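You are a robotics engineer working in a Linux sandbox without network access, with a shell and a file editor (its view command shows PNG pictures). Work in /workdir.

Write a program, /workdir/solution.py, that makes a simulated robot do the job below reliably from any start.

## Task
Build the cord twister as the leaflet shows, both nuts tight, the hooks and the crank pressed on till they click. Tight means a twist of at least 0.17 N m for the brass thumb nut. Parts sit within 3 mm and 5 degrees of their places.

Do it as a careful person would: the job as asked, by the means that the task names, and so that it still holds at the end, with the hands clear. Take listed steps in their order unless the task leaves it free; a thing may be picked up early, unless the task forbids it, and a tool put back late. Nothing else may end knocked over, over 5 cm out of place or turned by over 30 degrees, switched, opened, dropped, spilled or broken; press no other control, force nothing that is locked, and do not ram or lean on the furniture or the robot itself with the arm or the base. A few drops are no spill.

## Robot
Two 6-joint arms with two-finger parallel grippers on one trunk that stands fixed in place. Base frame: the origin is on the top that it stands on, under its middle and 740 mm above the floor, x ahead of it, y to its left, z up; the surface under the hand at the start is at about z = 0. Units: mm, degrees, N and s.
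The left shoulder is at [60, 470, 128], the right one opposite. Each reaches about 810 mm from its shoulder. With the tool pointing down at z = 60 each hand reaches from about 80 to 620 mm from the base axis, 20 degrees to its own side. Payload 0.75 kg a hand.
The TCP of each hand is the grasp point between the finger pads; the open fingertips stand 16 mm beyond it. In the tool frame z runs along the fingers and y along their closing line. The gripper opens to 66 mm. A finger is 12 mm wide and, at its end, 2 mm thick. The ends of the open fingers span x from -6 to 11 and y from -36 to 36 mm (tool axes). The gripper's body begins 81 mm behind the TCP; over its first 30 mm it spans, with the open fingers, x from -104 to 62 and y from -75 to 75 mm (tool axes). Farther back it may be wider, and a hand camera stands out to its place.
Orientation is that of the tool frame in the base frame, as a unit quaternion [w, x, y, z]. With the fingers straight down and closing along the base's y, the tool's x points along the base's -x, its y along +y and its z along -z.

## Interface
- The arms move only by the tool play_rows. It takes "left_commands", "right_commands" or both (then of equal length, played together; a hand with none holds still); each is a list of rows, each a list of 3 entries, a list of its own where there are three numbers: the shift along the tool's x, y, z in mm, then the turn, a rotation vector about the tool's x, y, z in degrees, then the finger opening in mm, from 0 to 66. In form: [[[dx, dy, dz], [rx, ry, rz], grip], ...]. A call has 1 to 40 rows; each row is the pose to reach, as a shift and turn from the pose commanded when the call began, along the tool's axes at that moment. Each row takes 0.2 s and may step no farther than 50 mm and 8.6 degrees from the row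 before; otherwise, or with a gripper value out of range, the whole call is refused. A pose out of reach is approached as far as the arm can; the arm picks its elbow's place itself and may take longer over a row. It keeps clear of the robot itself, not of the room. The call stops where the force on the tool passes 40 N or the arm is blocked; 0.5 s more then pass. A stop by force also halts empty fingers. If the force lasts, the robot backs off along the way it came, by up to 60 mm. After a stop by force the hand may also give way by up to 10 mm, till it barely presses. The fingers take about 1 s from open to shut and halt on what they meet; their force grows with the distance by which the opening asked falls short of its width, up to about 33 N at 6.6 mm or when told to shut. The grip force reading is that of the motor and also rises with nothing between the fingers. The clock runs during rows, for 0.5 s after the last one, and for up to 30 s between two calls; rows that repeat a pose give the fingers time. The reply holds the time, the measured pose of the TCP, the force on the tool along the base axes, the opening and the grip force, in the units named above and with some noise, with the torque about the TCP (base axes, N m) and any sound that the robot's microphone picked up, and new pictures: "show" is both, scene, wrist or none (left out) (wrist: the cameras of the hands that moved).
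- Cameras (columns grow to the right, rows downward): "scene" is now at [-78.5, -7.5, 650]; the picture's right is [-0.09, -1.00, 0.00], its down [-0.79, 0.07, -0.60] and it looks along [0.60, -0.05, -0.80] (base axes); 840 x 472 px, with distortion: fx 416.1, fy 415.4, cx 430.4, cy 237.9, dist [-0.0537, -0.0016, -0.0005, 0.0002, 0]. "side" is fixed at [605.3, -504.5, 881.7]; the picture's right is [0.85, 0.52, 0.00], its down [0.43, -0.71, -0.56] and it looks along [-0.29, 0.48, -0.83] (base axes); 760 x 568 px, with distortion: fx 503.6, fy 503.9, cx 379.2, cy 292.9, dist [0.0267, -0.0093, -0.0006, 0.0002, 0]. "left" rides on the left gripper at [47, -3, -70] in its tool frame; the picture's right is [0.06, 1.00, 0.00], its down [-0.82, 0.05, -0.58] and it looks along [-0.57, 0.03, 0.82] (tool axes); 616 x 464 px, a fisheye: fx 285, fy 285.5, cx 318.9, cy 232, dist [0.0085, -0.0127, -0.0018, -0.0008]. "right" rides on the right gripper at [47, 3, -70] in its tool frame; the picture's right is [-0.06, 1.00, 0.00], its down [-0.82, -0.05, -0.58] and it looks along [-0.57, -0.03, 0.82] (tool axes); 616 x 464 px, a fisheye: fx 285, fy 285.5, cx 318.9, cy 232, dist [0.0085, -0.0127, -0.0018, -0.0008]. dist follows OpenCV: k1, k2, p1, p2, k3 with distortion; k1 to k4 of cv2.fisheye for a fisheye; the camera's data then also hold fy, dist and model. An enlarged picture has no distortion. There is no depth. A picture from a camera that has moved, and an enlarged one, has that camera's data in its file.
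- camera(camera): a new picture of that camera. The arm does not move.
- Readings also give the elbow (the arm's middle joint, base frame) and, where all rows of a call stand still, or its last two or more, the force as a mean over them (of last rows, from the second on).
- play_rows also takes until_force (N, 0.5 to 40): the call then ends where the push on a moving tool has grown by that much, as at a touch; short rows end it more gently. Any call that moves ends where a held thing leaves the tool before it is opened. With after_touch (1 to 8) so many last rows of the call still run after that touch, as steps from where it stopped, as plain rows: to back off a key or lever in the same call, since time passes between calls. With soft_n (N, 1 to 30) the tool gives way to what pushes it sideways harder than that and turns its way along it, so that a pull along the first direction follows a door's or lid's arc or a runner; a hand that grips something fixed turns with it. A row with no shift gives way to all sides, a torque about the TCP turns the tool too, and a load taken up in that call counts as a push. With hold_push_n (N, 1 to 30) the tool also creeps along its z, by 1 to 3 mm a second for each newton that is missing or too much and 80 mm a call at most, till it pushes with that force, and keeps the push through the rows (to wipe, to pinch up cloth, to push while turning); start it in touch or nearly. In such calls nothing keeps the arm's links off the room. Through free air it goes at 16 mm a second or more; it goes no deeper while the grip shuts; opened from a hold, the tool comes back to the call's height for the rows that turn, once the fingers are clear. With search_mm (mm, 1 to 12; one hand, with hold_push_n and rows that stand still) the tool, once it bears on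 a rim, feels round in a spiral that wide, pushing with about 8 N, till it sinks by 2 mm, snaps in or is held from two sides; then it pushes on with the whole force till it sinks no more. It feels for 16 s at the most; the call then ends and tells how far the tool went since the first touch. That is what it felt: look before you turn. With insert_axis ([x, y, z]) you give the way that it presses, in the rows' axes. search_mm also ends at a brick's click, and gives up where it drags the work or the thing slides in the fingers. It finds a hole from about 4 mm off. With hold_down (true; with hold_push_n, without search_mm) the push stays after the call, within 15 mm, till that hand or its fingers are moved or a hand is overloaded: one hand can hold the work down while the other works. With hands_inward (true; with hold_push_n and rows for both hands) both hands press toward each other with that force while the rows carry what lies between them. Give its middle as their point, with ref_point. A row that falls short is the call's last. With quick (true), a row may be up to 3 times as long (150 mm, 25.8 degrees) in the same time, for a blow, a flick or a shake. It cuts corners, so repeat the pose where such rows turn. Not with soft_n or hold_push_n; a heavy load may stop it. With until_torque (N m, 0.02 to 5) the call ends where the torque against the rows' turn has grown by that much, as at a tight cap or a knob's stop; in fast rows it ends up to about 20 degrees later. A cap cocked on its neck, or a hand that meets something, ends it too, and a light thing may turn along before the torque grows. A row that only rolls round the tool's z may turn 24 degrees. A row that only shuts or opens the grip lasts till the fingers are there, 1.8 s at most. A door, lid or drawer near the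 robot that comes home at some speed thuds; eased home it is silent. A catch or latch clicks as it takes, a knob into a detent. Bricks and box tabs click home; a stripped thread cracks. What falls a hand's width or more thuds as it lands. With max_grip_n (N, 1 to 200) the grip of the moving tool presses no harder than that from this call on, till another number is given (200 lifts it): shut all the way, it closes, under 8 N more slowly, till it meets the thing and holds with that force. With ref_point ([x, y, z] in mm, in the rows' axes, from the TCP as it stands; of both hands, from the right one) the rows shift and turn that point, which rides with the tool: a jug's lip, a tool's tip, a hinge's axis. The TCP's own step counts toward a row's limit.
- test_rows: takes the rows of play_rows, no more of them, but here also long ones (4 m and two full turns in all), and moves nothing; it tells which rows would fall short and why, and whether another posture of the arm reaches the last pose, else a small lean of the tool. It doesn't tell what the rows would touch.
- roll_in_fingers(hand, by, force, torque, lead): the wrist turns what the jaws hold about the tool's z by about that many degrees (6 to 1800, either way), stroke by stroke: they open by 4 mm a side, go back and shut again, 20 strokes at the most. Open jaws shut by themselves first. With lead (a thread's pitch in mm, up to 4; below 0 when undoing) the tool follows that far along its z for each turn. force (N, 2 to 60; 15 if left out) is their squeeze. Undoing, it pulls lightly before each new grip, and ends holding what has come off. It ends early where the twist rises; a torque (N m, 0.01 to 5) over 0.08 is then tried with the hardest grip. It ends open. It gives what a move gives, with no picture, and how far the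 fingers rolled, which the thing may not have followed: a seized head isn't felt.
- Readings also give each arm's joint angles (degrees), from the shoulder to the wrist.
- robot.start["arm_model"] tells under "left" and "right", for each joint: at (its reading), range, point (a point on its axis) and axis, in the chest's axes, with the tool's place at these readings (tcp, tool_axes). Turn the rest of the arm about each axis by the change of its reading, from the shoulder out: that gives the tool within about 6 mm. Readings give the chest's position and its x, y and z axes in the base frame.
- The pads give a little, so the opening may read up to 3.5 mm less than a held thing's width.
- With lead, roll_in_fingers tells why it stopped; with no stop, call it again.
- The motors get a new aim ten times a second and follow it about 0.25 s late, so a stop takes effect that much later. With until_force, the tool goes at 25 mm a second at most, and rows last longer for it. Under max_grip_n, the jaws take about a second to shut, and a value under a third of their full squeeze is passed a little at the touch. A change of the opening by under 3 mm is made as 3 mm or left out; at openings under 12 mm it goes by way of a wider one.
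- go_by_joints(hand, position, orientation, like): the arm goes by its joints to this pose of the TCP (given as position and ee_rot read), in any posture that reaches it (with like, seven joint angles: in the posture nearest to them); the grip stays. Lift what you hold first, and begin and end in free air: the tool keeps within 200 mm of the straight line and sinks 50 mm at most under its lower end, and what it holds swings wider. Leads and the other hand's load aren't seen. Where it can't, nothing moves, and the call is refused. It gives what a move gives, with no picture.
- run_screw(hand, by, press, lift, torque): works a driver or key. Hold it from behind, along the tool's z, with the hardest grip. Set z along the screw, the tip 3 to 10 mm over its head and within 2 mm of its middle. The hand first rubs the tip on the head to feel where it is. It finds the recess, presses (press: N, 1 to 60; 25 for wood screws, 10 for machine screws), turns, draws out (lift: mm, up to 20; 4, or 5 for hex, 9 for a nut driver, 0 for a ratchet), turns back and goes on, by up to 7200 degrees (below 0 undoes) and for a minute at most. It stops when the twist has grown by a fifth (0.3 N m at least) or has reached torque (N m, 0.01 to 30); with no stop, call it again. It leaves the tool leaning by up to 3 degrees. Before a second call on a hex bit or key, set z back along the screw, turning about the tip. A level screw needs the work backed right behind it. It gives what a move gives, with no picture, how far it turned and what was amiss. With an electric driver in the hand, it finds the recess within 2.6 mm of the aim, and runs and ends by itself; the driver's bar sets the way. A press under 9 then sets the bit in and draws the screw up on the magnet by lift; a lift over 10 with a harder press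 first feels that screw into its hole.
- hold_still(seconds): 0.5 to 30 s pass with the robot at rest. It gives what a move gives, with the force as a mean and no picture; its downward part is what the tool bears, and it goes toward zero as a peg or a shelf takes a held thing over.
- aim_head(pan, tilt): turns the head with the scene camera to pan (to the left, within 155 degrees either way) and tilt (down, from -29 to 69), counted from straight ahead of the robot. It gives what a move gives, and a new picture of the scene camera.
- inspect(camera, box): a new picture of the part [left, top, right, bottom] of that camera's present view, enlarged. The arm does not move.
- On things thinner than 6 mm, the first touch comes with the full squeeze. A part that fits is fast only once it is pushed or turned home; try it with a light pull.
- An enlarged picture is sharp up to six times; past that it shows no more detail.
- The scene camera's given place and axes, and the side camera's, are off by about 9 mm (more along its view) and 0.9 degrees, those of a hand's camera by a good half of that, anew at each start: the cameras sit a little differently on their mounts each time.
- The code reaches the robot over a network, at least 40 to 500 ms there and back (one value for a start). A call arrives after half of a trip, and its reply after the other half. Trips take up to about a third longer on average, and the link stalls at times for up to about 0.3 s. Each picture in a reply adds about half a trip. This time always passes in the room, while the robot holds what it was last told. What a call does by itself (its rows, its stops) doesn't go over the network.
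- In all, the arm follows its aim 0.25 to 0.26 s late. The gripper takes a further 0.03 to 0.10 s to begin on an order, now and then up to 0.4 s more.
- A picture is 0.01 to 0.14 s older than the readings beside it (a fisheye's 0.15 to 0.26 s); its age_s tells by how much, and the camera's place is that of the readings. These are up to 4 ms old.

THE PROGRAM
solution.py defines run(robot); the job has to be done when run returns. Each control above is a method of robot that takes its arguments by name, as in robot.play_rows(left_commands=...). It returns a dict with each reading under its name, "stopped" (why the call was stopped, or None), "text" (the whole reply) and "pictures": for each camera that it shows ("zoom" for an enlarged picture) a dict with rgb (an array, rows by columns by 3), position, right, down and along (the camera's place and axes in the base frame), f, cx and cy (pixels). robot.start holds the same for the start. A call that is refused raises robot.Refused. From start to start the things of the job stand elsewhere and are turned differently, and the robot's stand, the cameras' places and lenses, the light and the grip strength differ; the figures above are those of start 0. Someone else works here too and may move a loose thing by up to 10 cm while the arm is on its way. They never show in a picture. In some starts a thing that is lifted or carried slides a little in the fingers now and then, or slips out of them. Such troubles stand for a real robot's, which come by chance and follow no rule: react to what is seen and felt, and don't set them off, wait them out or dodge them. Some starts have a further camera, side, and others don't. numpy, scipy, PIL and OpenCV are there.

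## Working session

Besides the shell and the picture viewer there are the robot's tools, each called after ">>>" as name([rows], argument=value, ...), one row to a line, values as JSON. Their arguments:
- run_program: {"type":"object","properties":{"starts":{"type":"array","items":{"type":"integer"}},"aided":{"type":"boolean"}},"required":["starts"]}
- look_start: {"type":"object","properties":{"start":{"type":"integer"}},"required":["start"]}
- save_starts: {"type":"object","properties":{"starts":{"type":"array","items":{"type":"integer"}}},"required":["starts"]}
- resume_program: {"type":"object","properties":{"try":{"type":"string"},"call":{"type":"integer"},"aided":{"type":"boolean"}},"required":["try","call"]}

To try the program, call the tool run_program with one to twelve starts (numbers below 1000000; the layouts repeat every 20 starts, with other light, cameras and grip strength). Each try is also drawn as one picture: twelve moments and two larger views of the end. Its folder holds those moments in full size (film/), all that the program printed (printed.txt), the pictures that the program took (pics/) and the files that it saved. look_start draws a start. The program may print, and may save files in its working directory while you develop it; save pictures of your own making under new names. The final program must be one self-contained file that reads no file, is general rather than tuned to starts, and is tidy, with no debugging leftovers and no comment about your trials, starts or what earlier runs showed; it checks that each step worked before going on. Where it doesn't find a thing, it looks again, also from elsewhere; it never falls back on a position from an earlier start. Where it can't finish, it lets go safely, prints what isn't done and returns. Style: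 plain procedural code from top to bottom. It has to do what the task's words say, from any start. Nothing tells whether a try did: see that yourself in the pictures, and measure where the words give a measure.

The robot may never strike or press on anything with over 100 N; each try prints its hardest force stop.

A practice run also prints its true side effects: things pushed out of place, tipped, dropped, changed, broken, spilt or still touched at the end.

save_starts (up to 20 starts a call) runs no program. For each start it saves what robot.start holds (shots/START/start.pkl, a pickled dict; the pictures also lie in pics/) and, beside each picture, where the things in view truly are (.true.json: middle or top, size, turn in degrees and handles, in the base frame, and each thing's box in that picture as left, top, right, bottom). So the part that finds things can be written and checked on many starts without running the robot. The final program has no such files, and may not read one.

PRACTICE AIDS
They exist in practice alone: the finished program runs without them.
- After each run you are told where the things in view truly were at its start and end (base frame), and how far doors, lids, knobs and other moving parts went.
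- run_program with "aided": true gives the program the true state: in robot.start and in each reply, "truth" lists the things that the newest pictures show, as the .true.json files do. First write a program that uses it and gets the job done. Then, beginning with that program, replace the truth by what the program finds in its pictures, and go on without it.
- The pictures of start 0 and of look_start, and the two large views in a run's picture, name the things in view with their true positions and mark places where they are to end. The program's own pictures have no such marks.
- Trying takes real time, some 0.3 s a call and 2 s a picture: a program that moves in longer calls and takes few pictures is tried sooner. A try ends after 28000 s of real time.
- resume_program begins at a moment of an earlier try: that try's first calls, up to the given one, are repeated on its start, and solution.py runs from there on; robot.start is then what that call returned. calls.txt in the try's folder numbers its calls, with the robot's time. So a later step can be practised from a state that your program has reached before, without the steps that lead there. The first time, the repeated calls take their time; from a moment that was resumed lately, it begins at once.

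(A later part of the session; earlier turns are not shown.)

```bash
cd /workdir && cat src/00_head.py src/10_geom.py src/15_shapes.py src/20_arm.py
```

```text
from types import SimpleNamespace

import cv2
import numpy as np
from scipy.optimize import least_squares
from scipy.spatial.transform import Rotation

# ---------------------------------------------------------------- geometry

EX, EY, EZ = np.eye(3)
inv = np.linalg.inv
norm = np.linalg.norm


def rot(vector):
    """Rotation matrix of a rotation vector in degrees."""
    return cv2.Rodrigues(np.radians(np.asarray(vector, float)))[0]


def rotvec(R):
    return Rotation.from_matrix(R).as_rotvec(degrees=True)


def pose(p=(0, 0, 0), R=np.eye(3)):
    T = np.eye(4)
    T[:3, :3], T[:3, 3] = R, p
    return T


def twist(x):
    return pose(x[:3], rot(x[3:]))


def untwist(T):
    return np.r_[T[:3, 3], rotvec(T[:3, :3])]


def apply(T, points):
    return np.asarray(points, float) @ T[:3, :3].T + T[:3, 3]


def unit(v):
    return v / np.maximum(norm(v, axis=-1, keepdims=True), 1e-12)


def wrap(angle, period=360.0):
    return (angle + period / 2) % period - period / 2


def heading(v):
    return np.degrees(np.arctan2(v[1], v[0]))


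def angle_between(a, b):
    return np.degrees(np.arctan2(norm(np.cross(a, b)), np.dot(a, b)))


def angle_about(axis, a, b):
    return np.degrees(np.arctan2(np.cross(a, b) @ axis, a @ b - (a @ axis) * (b @ axis)))


def turn_onto(a, b):
    """The smallest rotation that takes direction a to direction b."""
    return rot(unit(np.cross(a, b)) * angle_between(a, b))


def orthonormal(columns):
    u, _, v = np.linalg.svd(np.array(columns, float).T)
    return u @ v


def flat_pose(x, y, z=0.0, yaw=0.0):
    return pose((x, y, z), rot(EZ * yaw))


def shifted(T, offset):
    return pose(T[:3, 3] + offset, T[:3, :3])


def blend(A, B, s):
    turn = rotvec(A[:3, :3].T @ B[:3, :3])
    return pose(A[:3, 3] + s * (B[:3, 3] - A[:3, 3]), A[:3, :3] @ rot(s * turn))


def downward(yaw, pitch=0.0):
    """Hand pointing down, its camera on the side `yaw`; pitch lowers the camera's side."""
    return rot(EZ * yaw) @ rot(EY * pitch) @ np.diag([1.0, -1.0, -1.0])



# ---------------------------------------------------------------- shapes
# A shape is a list of layers: convex pieces, and the colour channel in which they are bright.
# Each layer hides those before it; one without a channel does nothing else.

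def ring(radius, z, x=0.0, y=0.0, count=24):
    angles = np.arange(count) * 2 * np.pi / count
    return np.stack([x + radius * np.cos(angles), y + radius * np.sin(angles), np.full(count, z)], 1)


def cylinder(radius, low, high, x=0.0, y=0.0):
    return np.vstack([ring(radius, low, x, y), ring(radius, high, x, y)])


def box(xs, ys, zs):
    return np.array([[x, y, z] for x in xs for y in ys for z in zs], float)


def lathe(profile, x=0.0, y=0.0):
    return np.vstack([ring(radius, z, x, y) for radius, z in profile])


def gear(teeth):
    hub = 1.25 * teeth - 2.9
    tooth = np.vstack([box((hub - 1, hub + 2.2), (-1.7, 1.7), (2, 10)), box((hub - 1, hub + 5.2), (-0.3, 0.3), (0, 12))])
    return [cylinder(hub, 0, 12)] + [tooth @ rot(EZ * 360 * k / teeth).T for k in range(teeth)]


def knurl(count, profile):
    ridge = np.array([rot(EZ * side * 180 / count) @ [radius * (0.93 if side else 1), 0, z]
                      for radius, z in profile for side in (-1, 0, 1)])
    return [lathe([(0.93 * radius, z) for radius, z in profile])] + [ridge @ rot(EZ * 360 * k / count).T for k in range(count)]


def lattice(xs, ys, zs, spacing=14):
    return box(*(np.linspace(low, high, int((high - low) / spacing) + 2) for low, high in (xs, ys, zs)))


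WHITE_PINS = [(-45.0, 0.0), (15.8, 0.0)]
HOOK_PINS = [(-60.2, 26.33), (-60.2, -26.33), (-14.6, 0.0)]
CRANK_PIN = (53.7, 0.0)
PINS = WHITE_PINS + HOOK_PINS + [CRANK_PIN]
POSTS = [(-106.0, 0.0), (114.0, 0.0)]
WASHER_TOP, PIN_TOP, POST_TOP, PLATE_TOP, CLICKED, THREAD_START, STUD_TOP = 18.0, 29.0, 31.5, 37.5, 40.5, 43.5, 52.0

SLAB = np.vstack([box((-129.6, 129.6), (-57.5, 57.5), (1, 14.3)), box((-127, 127), (-55, 55), (17,))])
BED = [([SLAB], "bed"),
       ([ring(9.2, WASHER_TOP, *p) for p in PINS] + [ring(8.1, POST_TOP, *p) for p in POSTS], "steel"),
       ([cylinder(3.5, 18, PIN_TOP, *p) for p in PINS] + [cylinder(4, POST_TOP, STUD_TOP, *p) for p in POSTS], None)]
BED_COLUMNS = ([(x, 0, 58, 17) for x in range(-80, 81, 40)] + [(*p, 3, PIN_TOP) for p in PINS]
               + [(*p, 8, POST_TOP) for p in POSTS] + [(*p, 3, STUD_TOP) for p in POSTS])

TOOTH_RIDGES = [box((10, 17.1), (-0.35, 0.35), (12,)) @ rot(EZ * 30 * k).T for k in range(12)]
NUT_PROFILE = [(11.2, 4), (12.1, 5), (12.1, 13), (11.2, 14)]
WIRE_PATH = np.array([(0, 0, 20.9), (0, 0, 25), (0, 3.7, 28.7), (0, 4.9, 31.5), (0, 4.7, 34.3), (0, 2.9, 36.7),
                      (0, 0, 37.6), (0, -2.9, 36.7), (0, -4.7, 34.3), (0, -5, 32)])
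BEAD = 0.95 * unit(box(*[(-1, 0, 1)] * 3))
WIRE = [np.vstack([a + BEAD, b + BEAD]) for a, b in zip(WIRE_PATH, WIRE_PATH[1:])]
SHAFT = lathe([(4, 12), (4, 32), (2, 34)])
CRANK_ARM = np.vstack([box((5, 36), (-5, 5), (14, 18)), box((5, 35), (-6, 6), (14, 18)), box((5, 35), (-5, 5), (13, 19))])

UPRIGHT = [np.eye(3)]
ASKEW = [rot(rot(EZ * way) @ EX * tilt) @ rot(EZ * way / 7) for tilt in (16, 38) for way in range(tilt, 360, 60)]
LYING = [rot(EZ * way) @ rot(EY * 90) for way in range(0, 360, 30)]
TOPPLED = LYING + [R @ rot(EY * 35) for R in LYING]

# A kind of part, in a frame at the bottom of its bore:
#   columns  upright cylinders (x, y, radius, top) that hold it
#   paint    the channel that shows it, as a spot of radius `spot` round the point `middle`
#   rests    the ways in which it may lie, and size how much of the table a close view of it takes in
#   period   the turn after which it looks the same
#   grip     the point that the pads hold, the tips reaching `depth` beyond it
#   lines    the directions in which the fingers may close on it; none if it is round there
#   width    what the fingers read there, and opening how far they open for it
#   entry    the height at which its bore meets its pin, and seat where it ends

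WHITE_GEAR = SimpleNamespace(
    name="white gear", shape=[([ring(12.1, 12, count=36)] + TOOTH_RIDGES, "light"), ([ring(3.25, 12)], "dark")],
    columns=[(0, 0, 17.5, 12)],
    paint="white paint", spot=12, middle=(0, 0, 11), rests=UPRIGHT + ASKEW, size=65, period=30,
    grip=(0, 0, 6), depth=2.5, lines=[rot(EZ * way) @ EY for way in range(15, 360, 30)], width=32.2, opening=48,
    entry=PIN_TOP, seat=WASHER_TOP)
ORANGE_GEAR = SimpleNamespace(
    name="orange gear", shape=[(gear(12), "orange"), ([SHAFT], "any")], columns=[(0, 0, 17.5, 12), (0, 0, 4, 34)],
    paint="orange paint", spot=15, middle=(0, 0, 7), rests=UPRIGHT + ASKEW + TOPPLED, size=65, period=30,
    grip=(0, 0, 20), depth=4.5, lines=[], width=6.4, opening=26, entry=PIN_TOP, seat=WASHER_TOP)
BLACK_GEAR = SimpleNamespace(
    name="black gear", shape=[(gear(18), "dark"), ([SHAFT], "any")], columns=[(0, 0, 25, 12), (0, 0, 4, 34)],
    paint="black paint", spot=22, middle=(0, 0, 7), rests=UPRIGHT + ASKEW + TOPPLED, size=80, period=20,
    grip=(0, 0, 20), depth=4.5, lines=[], width=6.4, opening=26, entry=PIN_TOP, seat=WASHER_TOP)
PLATE = SimpleNamespace(
    name="cover plate",
    shape=[([box((-118, 126), (-18.1, 18.1), (6,)), box((-80.3, -40.1), (-38.3, 38.3), (6,))], "any"),
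           ([ring(4.75, 6, *p) for p in HOOK_PINS + [CRANK_PIN, POSTS[0]]] + [ring(3.7, 6, *POSTS[1])], "any")],
    columns=[(x, 0, 18, 6) for x in range(-100, 109, 16)] + [(-60, 20, 20, 6), (-60, -20, 20, 6)],
    paint=None, spot=40, middle=(0, 0, 6), rests=UPRIGHT, size=300, period=360,
    grip=(-3, 0, 3), depth=5, lines=[EY, -EY], width=35.2, opening=54, entry=STUD_TOP, seat=POST_TOP)
NUT = SimpleNamespace(
    name="thumb nut", shape=[(knurl(24, NUT_PROFILE), "any"), (knurl(24, NUT_PROFILE[2:3]), "any"),
                             (knurl(24, NUT_PROFILE[3:]), "any"), ([ring(3.25, 14)], "dark")],
    columns=[(0, 0, 12, 14)],
    paint="brass", spot=11, middle=(0, 0, 9), rests=UPRIGHT + ASKEW + LYING, size=55, period=15,
    grip=(0, 0, 9), depth=5, lines=[], width=22.7, opening=38, entry=STUD_TOP, seat=THREAD_START)
HOOK = SimpleNamespace(
    name="hook", shape=[([lathe([(7, 0), (8, 1), (8, 18), (6, 20)])], "red"), ([ring(8, 18)], "any"),
                        ([ring(6, 20)], "any"), (WIRE, "any")],
    columns=[(0, 0, 8, 39)],
    paint="red paint", spot=9, middle=(0, 0, 10), rests=[R @ rot(EZ * roll) for R in LYING + UPRIGHT for roll in (0, 180)],
    size=70, period=360,
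    grip=(0, 0, 12), depth=2.5, lines=[], width=14.5, opening=30, entry=STUD_TOP, seat=CLICKED)
CRANK = SimpleNamespace(
    name="crank", shape=[([lathe([(8, 0), (9, 1), (9, 18), (7, 20)]), CRANK_ARM], "dark"),
                         ([lathe([(5, 19), (7.5, 26), (7.5, 37.5), (6.8, 39.3), (5, 40)], 30)], "any")],
    columns=[(0, 0, 9, 20), (17, 0, 7, 19), (30, 0, 7.5, 40)],
    paint="black paint", spot=10, middle=(1, 0, 11), size=105, period=360,
    rests=[rot(EZ * way) @ rot(turn) for turn, step in ((90 * EX, 10), (-90 * EX, 10), (20 * EY, 20), (215 * EY, 20))
           for way in range(0, 360, step)],
    grip=(30, 0, 32), depth=2.5, lines=[], width=13.6, opening=28, entry=STUD_TOP, seat=CLICKED)

# Other holds (grip, depth, lines, width) by which a part that lies against something can be laid elsewhere.
SPARE_HOLDS = {HOOK.name: [((0, 0, 19.3), 5, [EZ, -EZ], 38), ((0, 0, 32.5), 4, [EY, -EY], 10.5), ((0, 0, 32.5), 4, [EX, -EX], 1.5)],
               CRANK.name: [((0, 0, 10), 5, [EZ, -EZ], 19), ((0, 0, 5.5), 3, [], 16.6)]}

FINGER = np.array([[-39, 9.5, -100], [-5, 0, 0], [5, 0, 0], [5, 1.9, 0], [13.5, 21, -42], [17, 24, -53],
                   [17, 45, -58], [8, 90, -70], [-20, 90, -95]])
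FINGER_EDGES = np.array([[[4.9, 0, 0], [-4.9, 0, 0]], [[-4.9, 0, 0], [-15.3, 2.9, -30]],
                         [[4.9, 1.9, 0], [8.2, 9.1, -16]]])
FINGER_POINTS = np.array([[x, y, -h] for h in (0, 4, 8, 13, 19, 26, 35, 46, 60, 75)
                          for x in np.linspace(-5 - 0.45 * h, 5 + 0.2 * h, 4) for y in (0.1 * h, 2 + 0.45 * h)])
HAND_BODY = np.vstack([lattice((-30, 20), (-76, 76), (-112, -88)), lattice((38, 58), (-12, 12), (-106, -88)),
                       lattice((-116, -40), (-36, 36), (-150, -104), 20), lattice((-40, 40), (-40, 40), (-250, -130), 45)])
# ---------------------------------------------------------------- arms

JOINTS = [0, 1, 3, 4, 5, 6]
JOINT_LOW = np.array([-170, -95, 22, -170, 12, -168.0])
JOINT_HIGH = np.array([170, 67, 165, 170, 120, 168.0])
SHOULDER, ROLL = np.eye(6)[[1, 5]]
DITHER = np.array([0.75, 1.5, -1.2, 0.9, 1.2, 0.9])
WRIST_DITHER = np.array([0, 0, 0, 0.7, 0.9, 0.7])


def make_arm(robot, side):
    """An arm's chain at zero joint angles, its calibration and what it was last told.
    The last joint is counted about the tool's z, so that it screws in on either arm."""
    model = robot.start["arm_model"][side]
    chest, axes = np.array(robot.start["chest position"]), unit(np.array(model["axis"])[JOINTS])
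    senses = np.r_[np.ones(5), np.sign(axes[5] @ model["tool_axes"][2])]
    arm = SimpleNamespace(robot=robot, side=side, sign=1 if side == "left" else -1, opening=66.0,
                          points=np.array(model["point"])[JOINTS] + chest, axes=axes * senses[:, None], senses=senses,
                          home=pose(model["tcp"] + chest, orthonormal(model["tool_axes"])),
                          offsets=np.zeros(6), tips=pose((3.5, 0, 14.5)), white=np.ones(3), load=None, parked=False,
                          clicked=False)
    frames = joint_frames(arm, -np.array(model["at"])[JOINTS] * senses)
    arm.points = np.array([apply(T, p) for T, p in zip(frames, arm.points)])
    arm.axes = np.array([T[:3, :3] @ a for T, a in zip(frames, arm.axes)])
    arm.home = frames[-1] @ arm.home
    take_reading(arm, robot.start)
    arm.aim = arm.q.copy()
    arm.mount = arm.given_mount = inv(forward(arm, arm.q)) @ given_camera_pose(robot.start["pictures"][side])
    return arm


def joint_frames(arm, q):
    frames, T = [], np.eye(4)
    for point, axis, angle in zip(arm.points, arm.axes, q):
        R = rot(axis * angle)
        T = T @ pose(point - R @ point, R)
        frames.append(T)
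    return frames


def forward(arm, q):
    return joint_frames(arm, q)[-1] @ arm.home


def inverse(arm, T):
    """Joint angles for a tool pose, elbow up and wrist unflipped; stretched if it is too far."""
    shoulder, elbow, wrist = arm.points[[1, 2, 4]]
    goal = apply(T @ inv(arm.home), wrist) - shoulder
    a, b = norm(elbow - shoulder), norm(wrist - elbow)
    q = np.zeros(6)
    q[0] = angle_about(arm.axes[0], np.cross(arm.axes[1], EZ), goal)
    bend = np.degrees(np.arccos(np.clip((goal @ goal - a * a - b * b) / (2 * a * b), -1, 1)))
    q[2] = bend - angle_about(arm.axes[2], elbow - shoulder, wrist - elbow)
    frames = joint_frames(arm, q)
    q[1] = angle_about(frames[0][:3, :3] @ arm.axes[1], apply(frames[2], wrist) - shoulder, goal)
    basis = orthonormal([arm.axes[3], arm.axes[4], np.cross(arm.axes[3], arm.axes[4])])
    rest = joint_frames(arm, q)[2][:3, :3].T @ T[:3, :3] @ arm.home[:3, :3].T
    q[3:] = Rotation.from_matrix(basis.T @ rest @ basis).as_euler("XYX", degrees=True)
    q[5] *= np.sign(arm.axes[3] @ arm.axes[5])
    return q


def take_reading(arm, reply):
    """Joint angles that best agree with both the joint readings and the tool's read pose."""
    w, x, y, z = reply[arm.side + "_ee_rot"]
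    read = pose(reply[arm.side + "_position"], Rotation.from_quat([x, y, z, w]).as_matrix())
    q = np.array(reply[arm.side + "_joint angles"])[JOINTS] * arm.senses
    back = inv(forward(arm, q))
    jacobian = np.array([untwist(back @ forward(arm, q + 0.01 * step)) / 0.01 for step in np.eye(6)]).T
    weight = np.repeat([1 / 0.08, 1 / 0.05], 3)
    arm.q = q + np.linalg.lstsq(np.vstack([jacobian * weight[:, None], np.eye(6) / 0.035]),
                                np.r_[untwist(back @ read) * weight, np.zeros(6)], rcond=None)[0]
    arm.width = reply[arm.side + "_grip_width"]
    arm.force = np.array(reply[arm.side + "_ft_force"])
    arm.clicked |= "snap" in reply["text"]
    arm.reply = reply


def hand_pose(arm, q=None):
    """True pose of the hand: the tool's axes, with the origin midway between the fingertips."""
    return forward(arm, (arm.q if q is None else q) + arm.offsets) @ arm.tips


def joints_for(arm, H):
    return inverse(arm, H @ inv(arm.tips)) - arm.offsets


def joint_margin(arm, H):
    """Degrees that the joints have to spare at this hand pose; below zero it is out of reach."""
    q = joints_for(arm, H)
    return min((q - JOINT_LOW).min(), (JOINT_HIGH - q).min())


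def send(arm, steps, aim, **options):
    """One call of rows that ends at a joint aim. False if it was stopped or fell short."""
    rows = [[step[:3].tolist(), step[3:].tolist(), float(arm.opening)] for step in steps]
    take_reading(arm, arm.robot.play_rows(**{arm.side + "_commands": rows}, **options))
    stopped = arm.reply["stopped"] or "out of reach" in arm.reply["text"] or np.abs(aim - arm.q).max() > 8
    arm.aim = arm.q.copy() if stopped or "hold_push_n" in options else np.array(aim)
    return not stopped


def play(arm, aims, **options):
    """Send the arm through these joint aims, a row each. False if it was stopped on the way."""
    while len(aims):
        back = inv(forward(arm, arm.aim))
        count = min(40, len(aims))
        while count > 1 and np.abs(np.array(aims[:count]) - arm.aim).sum(1).max() > 170:
            count -= 1
        if not send(arm, [untwist(back @ forward(arm, q)) for q in aims[:count]], aims[count - 1], **options):
            return False
        aims = aims[count:]
    return True


def eased(count):
    """Fractions of a way that start and end gently."""
    ramp = np.minimum(np.minimum(np.arange(count) + 1, np.arange(count)[::-1] + 1), 3)
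    return np.cumsum(ramp) / ramp.sum()


def reach_for(arm, q, point):
    """These joint angles with the first three changed so that the fingertips are at a point."""
    q = np.array(q)
    for _ in range(3):
        frames = joint_frames(arm, q + arm.offsets)
        tips = (frames[-1] @ arm.home @ arm.tips)[:3, 3]
        slopes = np.radians([np.cross(T[:3, :3] @ axis, tips - apply(T, on_axis))
                             for T, axis, on_axis in zip(frames[:3], arm.axes, arm.points)]).T
        bend = max(np.linalg.solve(slopes, point - tips)[2], min(0, JOINT_LOW[2] - q[2]))
        q[:3] += np.r_[np.linalg.lstsq(slopes[:, :2], point - tips - bend * slopes[:, 2], rcond=None)[0], bend]
    return q


def line(arm, q0, q1, step=40.0):
    """Joint aims from q0 to q1: the fingertips keep to a straight line and the wrist turns evenly."""
    p0, p1 = hand_pose(arm, q0)[:3, 3], hand_pose(arm, q1)[:3, 3]
    count = int(max(norm(p1 - p0) / step, np.abs(q1 - q0).max() / 6)) + 1
    while True:
        aims = [reach_for(arm, q0 + s * (q1 - q0), p0 + s * (p1 - p0)) for s in eased(count + 2 * (count > 1))]
        tools = [forward(arm, q) for q in [q0] + aims]
        steps = np.array([untwist(inv(A) @ B) for A, B in zip(tools, tools[1:])])
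        if norm(steps[:, :3], axis=1).max() < 45 and norm(steps[:, 3:], axis=1).max() < 7.5 or count > 150:
            return aims
        count += 1 + count // 8


def at_height(arm, q, height):
    """These joint angles with the shoulder alone turned so that the hand is at a height."""
    q = np.array(q)
    for _ in range(3):
        here = hand_pose(arm, q)[2, 3]
        q += SHOULDER * (height - here) / (hand_pose(arm, q + SHOULDER)[2, 3] - here)
    return q


def raised(arm, q, height):
    """Joint angles for the hand lifted to a height: straight up where the arm can, else by its shoulder."""
    H = hand_pose(arm, q)
    if H[2, 3] >= height:
        return q
    H = shifted(H, EZ * (height - H[2, 3]))
    straight = joint_margin(arm, H) > 0 and np.abs(joints_for(arm, H) - q)[3:].max() < 40
    return joints_for(arm, H) if straight else at_height(arm, q, height)
```

```bash
cd /workdir && cat src/25_moves.py src/27_room.py src/30_cam.py src/35_track.py
```

```text
# ---------------------------------------------------------------- moves

def rest(arm):
    take_reading(arm, arm.robot.hold_still(seconds=0.5))


def set_opening(arm, opening, rows=3, **options):
    arm.opening = min(opening, 66.0)
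    play(arm, [arm.aim] * rows, **options)


def close_fingers(arm, force=200):
    set_opening(arm, 0.0, 2, max_grip_n=force)


def holding(arm):
    return arm.load is not None and abs(arm.width - arm.load.kind.width) < 3


def lift(arm, by):
    """False if the hand is held down."""
    height = hand_pose(arm)[2, 3] + by
    play(arm, line(arm, arm.aim, raised(arm, arm.aim, height), 12))
    return hand_pose(arm)[2, 3] > height - 0.8 * by


def roll(arm, angle, step, **options):
    """Turn the last joint alone. False if that was stopped."""
    steps = np.linspace(0, angle * ROLL, min(40, int(abs(angle) / step) + 1) + 1)[1:]
    return send(arm, steps, arm.aim + steps[-1], **options)


def wobble(arm, centre, size, rows):
    """Friction leaves each joint somewhere near its aim; a dying wobble shakes it loose."""
    swings = [centre + size * (1 - i / rows) * (-1) ** i for i in range(rows)]
    return play(arm, line(arm, arm.aim, centre, 12) + swings + [centre])


def misses(arm, q, H, points):
    """How far lowering the shoulder alone would leave the hand from H: its points sideways, then its turn."""
    landing = hand_pose(arm, at_height(arm, q, H[2, 3]))
    sideways = (apply(landing, points) - apply(H, points))[:, :2]
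    return np.r_[sideways.ravel(), 0.4 * rotvec(landing[:3, :3] @ H[:3, :3].T)]


def lined_up(arm, H, points, tolerance):
    miss = misses(arm, arm.q, H, points)
    return norm(miss[:-3].reshape(-1, 2), axis=1).max() < tolerance and norm(miss[-3:]) < 1.2 * tolerance


def line_up(arm, H, gap, tolerance, points=((0, 0, 0),)):
    """Hover a gap above H, so that lowering the shoulder alone brings the hand's points onto it."""
    hover, trim = at_height(arm, joints_for(arm, H), H[2, 3] + gap), None
    for _ in range(14):
        if trim is None:
            if not wobble(arm, hover, DITHER, 20):
                return False
            arm.aim = arm.aim + 0.7 * (arm.q - arm.aim)
        elif not wobble(arm, arm.aim + np.r_[0, 0, 0, 0.75 * trim], WRIST_DITHER, 8):
            return False
        if lined_up(arm, H, points, tolerance):
            break
        miss = misses(arm, arm.q, H, points)
        slopes = np.array([misses(arm, arm.q + step, H, points) - miss for step in np.eye(6)[3:]]).T
        trim = np.linalg.lstsq(slopes, -miss, rcond=None)[0]
        if norm(miss + slopes @ trim) > 0.5 or norm(trim) > 3 or hand_pose(arm)[2, 3] < H[2, 3] + gap - 6:
            trim = None
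    return True


def lower(arm, height, slack=2.0):
    """Lower the hand to a height by the shoulder alone, then stop pushing. False if something is in the way."""
    stuck = 0.5
    for _ in range(3):
        before = hand_pose(arm)[2, 3]
        if before < height + slack:
            break
        goal = arm.aim + at_height(arm, arm.q, height) - arm.q + stuck * SHOULDER
        if not play(arm, list(np.linspace(arm.aim, goal, int((before - height) / 3) + 2)[1:])):
            break
        stuck = 0.0
        if hand_pose(arm)[2, 3] > before - 0.5 and arm.aim[1] - arm.q[1] > 1.5:
            break
    play(arm, [arm.aim + SHOULDER * (arm.q - arm.aim - 0.2)])
    return hand_pose(arm)[2, 3] < height + slack + 1.5


def press(arm, force, rows=10, **options):
    """Creep straight down till the hand pushes with a force."""
    axis = -forward(arm, arm.q + arm.offsets)[2, :3]
    return play(arm, [arm.aim] * rows, hold_push_n=force, insert_axis=axis.tolist(), **options)


# ---------------------------------------------------------------- room for the hand

TRUNK = (18, 0, 55, 900)
LOOSE_HEIGHT = 24.0
TRAVEL_HEIGHT = 135.0
WALL = -575.0  # the right arm's stand reaches this far, and the wall may be just behind it
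UPPER_ARM = box((-40, 40), (-35, 35), (320,))


def hull(kind):
    return [cylinder(radius, 0, top, x, y) for x, y, radius, top in kind.columns]


def obstacles(job):
    """Upright cylinders (x, y, radius, top) round the trunk and what has been built so far."""
    columns = [TRUNK]
    if job.bed is not None:
        for listed, T in [(BED_COLUMNS, np.eye(4))] + [(kind.columns, T) for kind, T in job.built]:
            columns += [(*apply(job.bed @ T, [x, y, 0])[:2], radius, T[2, 3] + top) for x, y, radius, top in listed]
    return np.array(columns, float)


def elbow_room(arm, q):
    return apply(joint_frames(arm, q[:2])[1], arm.points[1] + UPPER_ARM)[:, 1].min() - WALL


def clearance(job, arm, q, opening, columns, load=()):
    """The arm's distance from the columns, the leaflet that leans behind the work, loose things and the wall."""
    finger = FINGER_POINTS + [0, opening / 2, 0]
    x, y, z = apply(hand_pose(arm, q), np.vstack([HAND_BODY, finger, finger * [1, -1, 1], *load])).T
    beside = np.hypot(x[:, None] - columns[:, 0], y[:, None] - columns[:, 1]) - columns[:, 2]
    leaflet = np.max([0.9 * (job.depth + 0.45 * z - x), np.abs(y) - 340, z - 280], 0)
    return min(np.maximum(beside, z[:, None] - columns[:, 3]).min(), leaflet.min(),
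               z[:len(HAND_BODY)].min() - LOOSE_HEIGHT, y.min() - WALL, elbow_room(arm, q))


def pose_cost(job, arm, H, opening, columns):
    """How awkward a hand pose is; infinite where it is out of reach, touches something or leaves no way up."""
    q = joints_for(arm, H)
    margin = min((q - JOINT_LOW).min(), (JOINT_HIGH - q).min())
    room = clearance(job, arm, q, opening, columns) if margin > 0 else -1
    if room < 0 or elbow_room(arm, q) < 140 and elbow_room(arm, raised(arm, q, TRAVEL_HEIGHT)) < 0:
        return np.inf
    return 0.4 * max(0, 12 - margin) + 2 * max(0, 5 - room) + (abs(q[3]) + abs(q[5])) / 70


def route(job, arm, H, extra, near, far):
    """Joint aims up, across between two depths and down to a hand pose, after the room that they leave."""
    columns, goal = obstacles(job), joints_for(arm, H)
    load = [] if arm.load is None else [apply(arm.load.held, p) for p in hull(arm.load.kind)]
    hang = max([0] + [-(p @ H[2, :3]).min() for p in load])
    height = max(STUD_TOP, columns[1:, 3].max(initial=0)) + hang + 28 + extra
    ends = [raised(arm, q, height) for q in (arm.aim, goal)]
    drawn = [reach_for(arm, q, np.clip(hand_pose(arm, q)[:3, 3], [near, -900, 0], [far, 900, 900])) for q in ends]
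    stops = [arm.aim, ends[0], *drawn, ends[1], goal]
    legs = [line(arm, a, b) if np.abs(a - b).max() > 0.01 else [] for a, b in zip(stops, stops[1:])]
    return min([12] + [clearance(job, arm, q, arm.width, columns, load) for q in sum(legs[1:4], [])]), sum(legs, [])


def move_over(job, arm, H):
    """Go to a hand pose; where the direct way is tight or blocked, by a higher one over the middle of the table."""
    ways, loaded = [(0, 0, 900), (45, 0, 900), (0, 330, 390), (45, 330, 390), (100, 300, 300)], holding(arm)
    for _ in range(2):
        routes = []
        while len(routes) < len(ways) and all(room < 12 for room, _ in routes):
            routes.append(route(job, arm, H, *ways[len(routes)]))
        best = np.argmax([room for room, _ in routes])
        if play(arm, routes[best][1]):
            return True
        if loaded and not holding(arm):
            break
        del ways[best]
    return False


def park(job, arm):
    arm.parked = arm.parked or move_over(job, arm, pose((290, arm.sign * 450, 200), downward(180)))
    return arm.parked


def travel(job, arm, H):
    """Go to a hand pose with the other arm out of the way."""
    arm.parked = False
    return park(job, job.arms[arm is job.arms[0]]) and move_over(job, arm, H)


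def camera_at(arm, target, distance, yaw, pitch, lean):
    """The hand pose that shows a target in the clear part of the picture, above the fingers."""
    R = downward(yaw, pitch) @ rot(EX * lean)
    eye = (inv(arm.tips) @ arm.mount)[:3, 3]
    return pose(target - R @ (eye + distance * rot(-10 * EY) @ EZ), R)


def look_at(job, arm, target, distance, yaw=None, pitch=0.0, lean=0.0):
    """Take a picture of a target, from as near the wanted side as the arm gets; None if it cannot."""
    if yaw is None:
        yaw = heading(arm.points[1] - target)
    columns, options = obstacles(job) + [0, 0, 20, 8], []
    for turn in (0, -30, 30, -60, 60, -90, 90):
        for more in (0, 10, -10, 20, 30, 40):
            for farther in (0, 40):
                H = camera_at(arm, np.array(target, float), distance + farther, yaw + turn, pitch + more, lean)
                cost = pose_cost(job, arm, shifted(H, -12 * EZ), arm.width, columns)
                options.append((cost + abs(turn) / 20 + abs(more) / 5 + farther / 8, H))
    cost, H = min(options, key=lambda option: option[0])
    return look(arm) if np.isfinite(cost) and travel(job, arm, H) else None
# ---------------------------------------------------------------- pictures

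def given_camera_pose(picture):
    return pose(picture["position"], orthonormal([picture[k] for k in ("right", "down", "along")]))


def pixels(lens, points):
    """Pixels of points given in the camera's frame."""
    x, y, z = np.moveaxis(points @ lens.get("turn", np.eye(3)), -1, 0)
    if lens.get("model") == "fisheye":
        radius = np.hypot(x, y) + 1e-9
        angle = np.arctan2(radius, z)
        scale = angle * np.polyval(np.r_[lens["dist"][::-1], 1], np.minimum(angle ** 2, 2.2)) / radius
    else:
        scale = 1 / np.maximum(z, 1e-3)
    return np.stack([lens["cx"] + lens["f"] * x * scale, lens["cy"] + lens.get("fy", lens["f"]) * y * scale], -1)


def rays(lens, uv):
    """Unit rays of pixels, in the camera's frame."""
    xy = (np.asarray(uv, float) - [lens["cx"], lens["cy"]]) / [lens["f"], lens.get("fy", lens["f"])]
    radius = norm(xy, axis=-1, keepdims=True) + 1e-9
    angle = np.arctan(radius)
    if lens.get("model") == "fisheye":
        for _ in range(6):
            angle = radius / np.polyval(np.r_[lens["dist"][::-1], 1], np.minimum(angle ** 2, 2.2))
    return np.concatenate([xy * np.sin(angle) / radius, np.cos(angle)], -1) @ lens.get("turn", np.eye(3)).T


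def sample(image, uv):
    uv = np.asarray(uv, np.float32)
    grid = uv if uv.ndim == 3 else uv[:, None]
    values = cv2.remap(image, grid[..., 0], grid[..., 1], cv2.INTER_LINEAR, borderMode=cv2.BORDER_REPLICATE)
    return values if uv.ndim == 3 else values[:, 0]



def make_view(arm, picture):
    rgb = cv2.GaussianBlur(picture["rgb"].astype(np.float32), (0, 0), 0.6) / 255
    return SimpleNamespace(arm=arm, lens=picture, rgb=rgb, q=arm.q.copy(), width=arm.width, channels={}, mask=None)


def look(arm):
    """A picture from the hand's camera, once the arm has come to rest."""
    rest(arm)
    return make_view(arm, arm.robot.camera(camera=arm.side)["pictures"][arm.side])


def enlarged(view, picture):
    """An enlarged picture as a view of its own, at half size, in the frame of the view that it is from."""
    turn = given_camera_pose(view.lens)[:3, :3].T @ given_camera_pose(picture)[:3, :3]
    lens = dict(f=picture["f"] / 2, cx=picture["cx"] / 2 - 0.25, cy=picture["cy"] / 2 - 0.25, turn=turn)
    rgb = cv2.resize(picture["rgb"].astype(np.float32) / 255, None, fx=0.5, fy=0.5, interpolation=cv2.INTER_AREA)
    grid = np.stack(np.meshgrid(np.arange(rgb.shape[1]), np.arange(rgb.shape[0])), -1)
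    mask = sample(free_mask(view), pixels(view.lens, rays(lens, grid)))
    mask = cv2.erode(mask, np.ones((5, 5)), borderValue=0)
    return SimpleNamespace(arm=view.arm, lens=lens, rgb=rgb, q=view.q, channels={}, mask=mask)


def zoom(view, point, size):
    """A closer view of what lies within size / 2 of a point; the arm must not have moved since the view."""
    local = apply(inv(camera_pose(view)), point)
    half = np.clip(size / 2 / norm(local) * view.lens["f"], 55, 200)
    height, width = view.rgb.shape[:2]
    u, v = np.clip(pixels(view.lens, local), half, [width - 1 - half, height - 1 - half])
    reply = view.arm.robot.inspect(camera=view.arm.side, box=[int(u - half), int(v - half), int(u + half), int(v + half)])
    return enlarged(view, reply["pictures"]["zoom"])


def camera_pose(view):
    return forward(view.arm, view.q + view.arm.offsets) @ view.arm.mount


def ramp(value, none, full):
    return np.clip((value - none) / (full - none), 0, 1)


def channel(view, name):
    """How much each pixel looks like a material; an edge of it is a step of about one."""
    if name not in view.channels:
        r, g, b = np.moveaxis(view.rgb / view.arm.white, -1, 0)
        warm, yellow = np.log((r + 0.03) / (g + 0.03)), np.log((g + 0.03) / (b + 0.03))
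        formula = {
            "any": lambda: view.rgb / 0.35,
            "dark": lambda: -np.minimum(view.rgb.max(2), 0.65) / 0.4,
            "light": lambda: view.rgb[..., 1] / 0.2,
            "bed": lambda: (b - 2 * r) / 0.55,
            "steel": lambda: (view.rgb[..., 0] - 0.6 * view.rgb[..., 2]) / 0.2,
            "orange": lambda: (r - 0.8 * g - 0.9 * b) / 0.4,
            "red": lambda: (r - 1.6 * g) / 0.5,
            "blue paint": lambda: ramp((b - r) / (r + g + b + 0.15), 0.01, 0.11),
            "orange paint": lambda: ramp(warm, 0.3, 0.48) * ramp(yellow, 0.1, 0.3),
            "red paint": lambda: ramp(warm, 0.6, 0.9) * ramp(yellow, 0.4, 0.2),
            "white paint": lambda: ramp(np.abs(warm + yellow), 0.35, 0.2) * ramp(g, 0.4, 0.6),
            "black paint": lambda: ramp(np.abs(warm + yellow + 0.05), 0.3, 0.2) * ramp(r / np.percentile(r, 85), 0.66, 0.45),
            "brass": lambda: ramp(yellow - 1.2 * warm, 0.25, 0.5) * ramp(warm, -0.3, -0.15)}
        view.channels[name] = formula[name]().astype(np.float32)
    return view.channels[name]


def free_mask(view):
    """Pixels that show the room: neither the fingers nor the rim of the lens."""
    if view.mask is None:
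        mask = np.zeros(view.rgb.shape[:2], np.uint8)
        cv2.circle(mask, (round(view.lens["cx"]), round(view.lens["cy"])), 300, 1, -1)
        for side in (1, -1):
            corners = apply(view.arm.fingers.pose, (FINGER + [0, view.width / 2, 0]) * [1, side, 1])
            border = np.vstack([np.linspace(a, b, 8) for a, b in zip(corners, np.roll(corners, -1, 0))])
            cv2.fillPoly(mask, [pixels(view.lens, border).round().astype(np.int32)], 0)
        view.mask = cv2.erode(mask, np.ones((5, 5)), borderValue=0)
    return view.mask


def outline(pieces, covers, blockers, eye, spacing):
    """Points on the outline of a union of convex pieces as seen from eye, and its direction there.
    Covers hide what lies behind them, blockers also what is seen just beside them."""
    facing = turn_onto(unit(unit(np.vstack(pieces) - eye).mean(0)), EZ)

    def flat(points):
        local = (points - eye) @ facing.T
        return local[:, :2] / np.maximum(local[:, 2:], 1.0)

    hulls = [p[cv2.convexHull(flat(p).astype(np.float32), returnPoints=False)[:, 0]] for p in pieces + covers + blockers]
    margins = [0.001] * len(pieces) + [0.003] * len(covers) + [0.008] * len(blockers)
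    points, tangents, owners = [], [], []
    for index, hull in enumerate(hulls[:len(pieces)]):
        edges = np.roll(hull, -1, 0) - hull
        ends = np.cumsum(norm(edges, axis=1))
        along = np.arange(spacing / 2, ends[-1], spacing)
        edge = np.searchsorted(ends, along)
        points.append(hull[edge] + edges[edge] - unit(edges[edge]) * (ends[edge] - along)[:, None])
        tangents.append(unit(edges[edge]))
        owners.append(np.full(len(edge), index))
    points, tangents, owners = np.vstack(points), np.vstack(tangents), np.concatenate(owners)
    seen, where = np.ones(len(points), bool), flat(points)
    for index, hull in enumerate(hulls):
        corners = flat(hull)
        outward = unit((np.roll(corners, -1, 0) - corners)[:, ::-1] * [1, -1])
        distance = (where @ outward.T - (corners * outward).sum(1)).max(1)
        seen &= (owners == index) | (distance > margins[index])
    return points[seen], tangents[seen]


def find_edges(image, uv, normals, reach):
    """How far along each normal the picture steps down most, and by how much."""
    steps = np.arange(-reach - 2, reach + 2.1, 0.5)
    line = uv[:, None] + normals[:, None] * steps[:, None]
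    across = normals[:, None, ::-1] * [1, -1]
    profile = sum(sample(image, line + k * across) for k in (-0.8, 0, 0.8)) / 3
    drop, steps = profile[:, :-4] - profile[:, 4:], steps[2:-2]
    drop = norm(drop, axis=2) if drop.ndim == 3 else drop
    best = np.clip((drop * np.exp(-0.35 * (steps / reach) ** 2)).argmax(1), 1, len(steps) - 2)
    before, peak, after = (drop[np.arange(len(uv)), best + k] for k in (-1, 0, 1))
    return steps[best] + 0.5 * np.clip(0.5 * (before - after) / np.minimum(before - 2 * peak + after, -1e-6), -1, 1), peak


def project_edges(view, T, points, tangents):
    """Pixels and outward normals of outline points, for a pose T in the camera's frame."""
    uv = pixels(view.lens, apply(T, points))
    along = unit(pixels(view.lens, apply(T, points + 0.05 * tangents)) - uv)
    return uv, along[:, ::-1] * [1, -1]


def fit_edges(view, edges_of, guess, spread, reaches, mask=None):
    """Refine a pose in the camera's frame till the edges that edges_of(pose) gives lie on the picture's."""
    T, prior = guess, inv(spread) if np.ndim(spread) == 2 else np.diag(1 / np.square(spread))
    magnification = view.lens["f"] / 285
    for reach in np.array(reaches) * magnification:
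        found = []
        for points, tangents, name in edges_of(T):
            uv, normals = project_edges(view, T, points, tangents)
            free = np.ones(len(uv), bool) if mask is None or not len(uv) else sample(mask, uv) > 0
            if free.any():
                points, uv, normals = points[free], uv[free], normals[free]
                shift, strength = find_edges(channel(view, name), uv, normals, reach)
                found.append((points, uv + normals * shift[:, None], normals, strength, np.full(len(uv), name)))
        if not found:
            return SimpleNamespace(pose=guess, information=np.zeros((6, 6)), support=0.0, count=0, score=0.0, layers={})
        points, targets, normals, strength, names = (np.concatenate(column) for column in zip(*found))
        for _ in range(4):
            errors = [((pixels(view.lens, apply(T @ twist(step), points)) - targets) * normals).sum(1)
                      for step in np.vstack([np.zeros(6), np.eye(6) * 0.01])]
            error, jacobian = errors[0], (np.array(errors[1:]) - errors[0]).T / 0.01
            scale = max(reach / 4, 0.5)
            weight = np.clip(strength / 0.2 - 0.4, 0, 1) / (1 + (error / scale) ** 2) / (2 * scale) ** 2
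            information = jacobian.T @ (jacobian * weight[:, None])
            T = T @ twist(-np.linalg.solve(information + prior,
                                           jacobian.T @ (error * weight) + prior @ untwist(inv(guess) @ T)))
        support = (np.abs(error) < max(1.0, 0.7 * magnification)) & (strength > 0.12)
    return SimpleNamespace(pose=T, information=information, support=support.mean(), count=int(support.sum()),
                           score=(support * ramp(strength, 0, 0.35) - 0.3).sum(),
                           layers={name: support[names == name].mean() for name in set(names)})


def spread_about(T, frame, spread):
    """Covariance of a pose T that may be off by `spread` along and about the axes of another frame."""
    link = inv(T) @ frame
    slopes = np.array([untwist(link @ twist(0.01 * step) @ inv(link)) / 0.01 for step in np.eye(6)]).T
    return slopes @ np.diag(np.square(spread)) @ slopes.T


def track(view, shape, guess, spread, reaches, blockers=()):
    """Fit a shape's pose in the base frame to a view. Blockers are pieces in the base frame."""
    camera = camera_pose(view)

    def edges_of(T):
        eye = inv(T)[:3, 3]
        covers, hiding, edges = [], [apply(inv(camera @ T), p) for p in blockers], []
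        for pieces, name in shape[::-1]:
            if np.ptp(pieces[0][:, 2]) == 0 and unit(eye - pieces[0][0])[2] < 0.25:
                continue
            if name:
                edges.append((*outline(pieces, covers, hiding, eye, norm(eye) * 3 / view.lens["f"]), name))
            (covers if name else hiding).extend(pieces)
        return edges

    fit = fit_edges(view, edges_of, inv(camera) @ guess, spread, reaches, free_mask(view))
    fit.in_camera, fit.pose = fit.pose, camera @ fit.pose
    return fit
```

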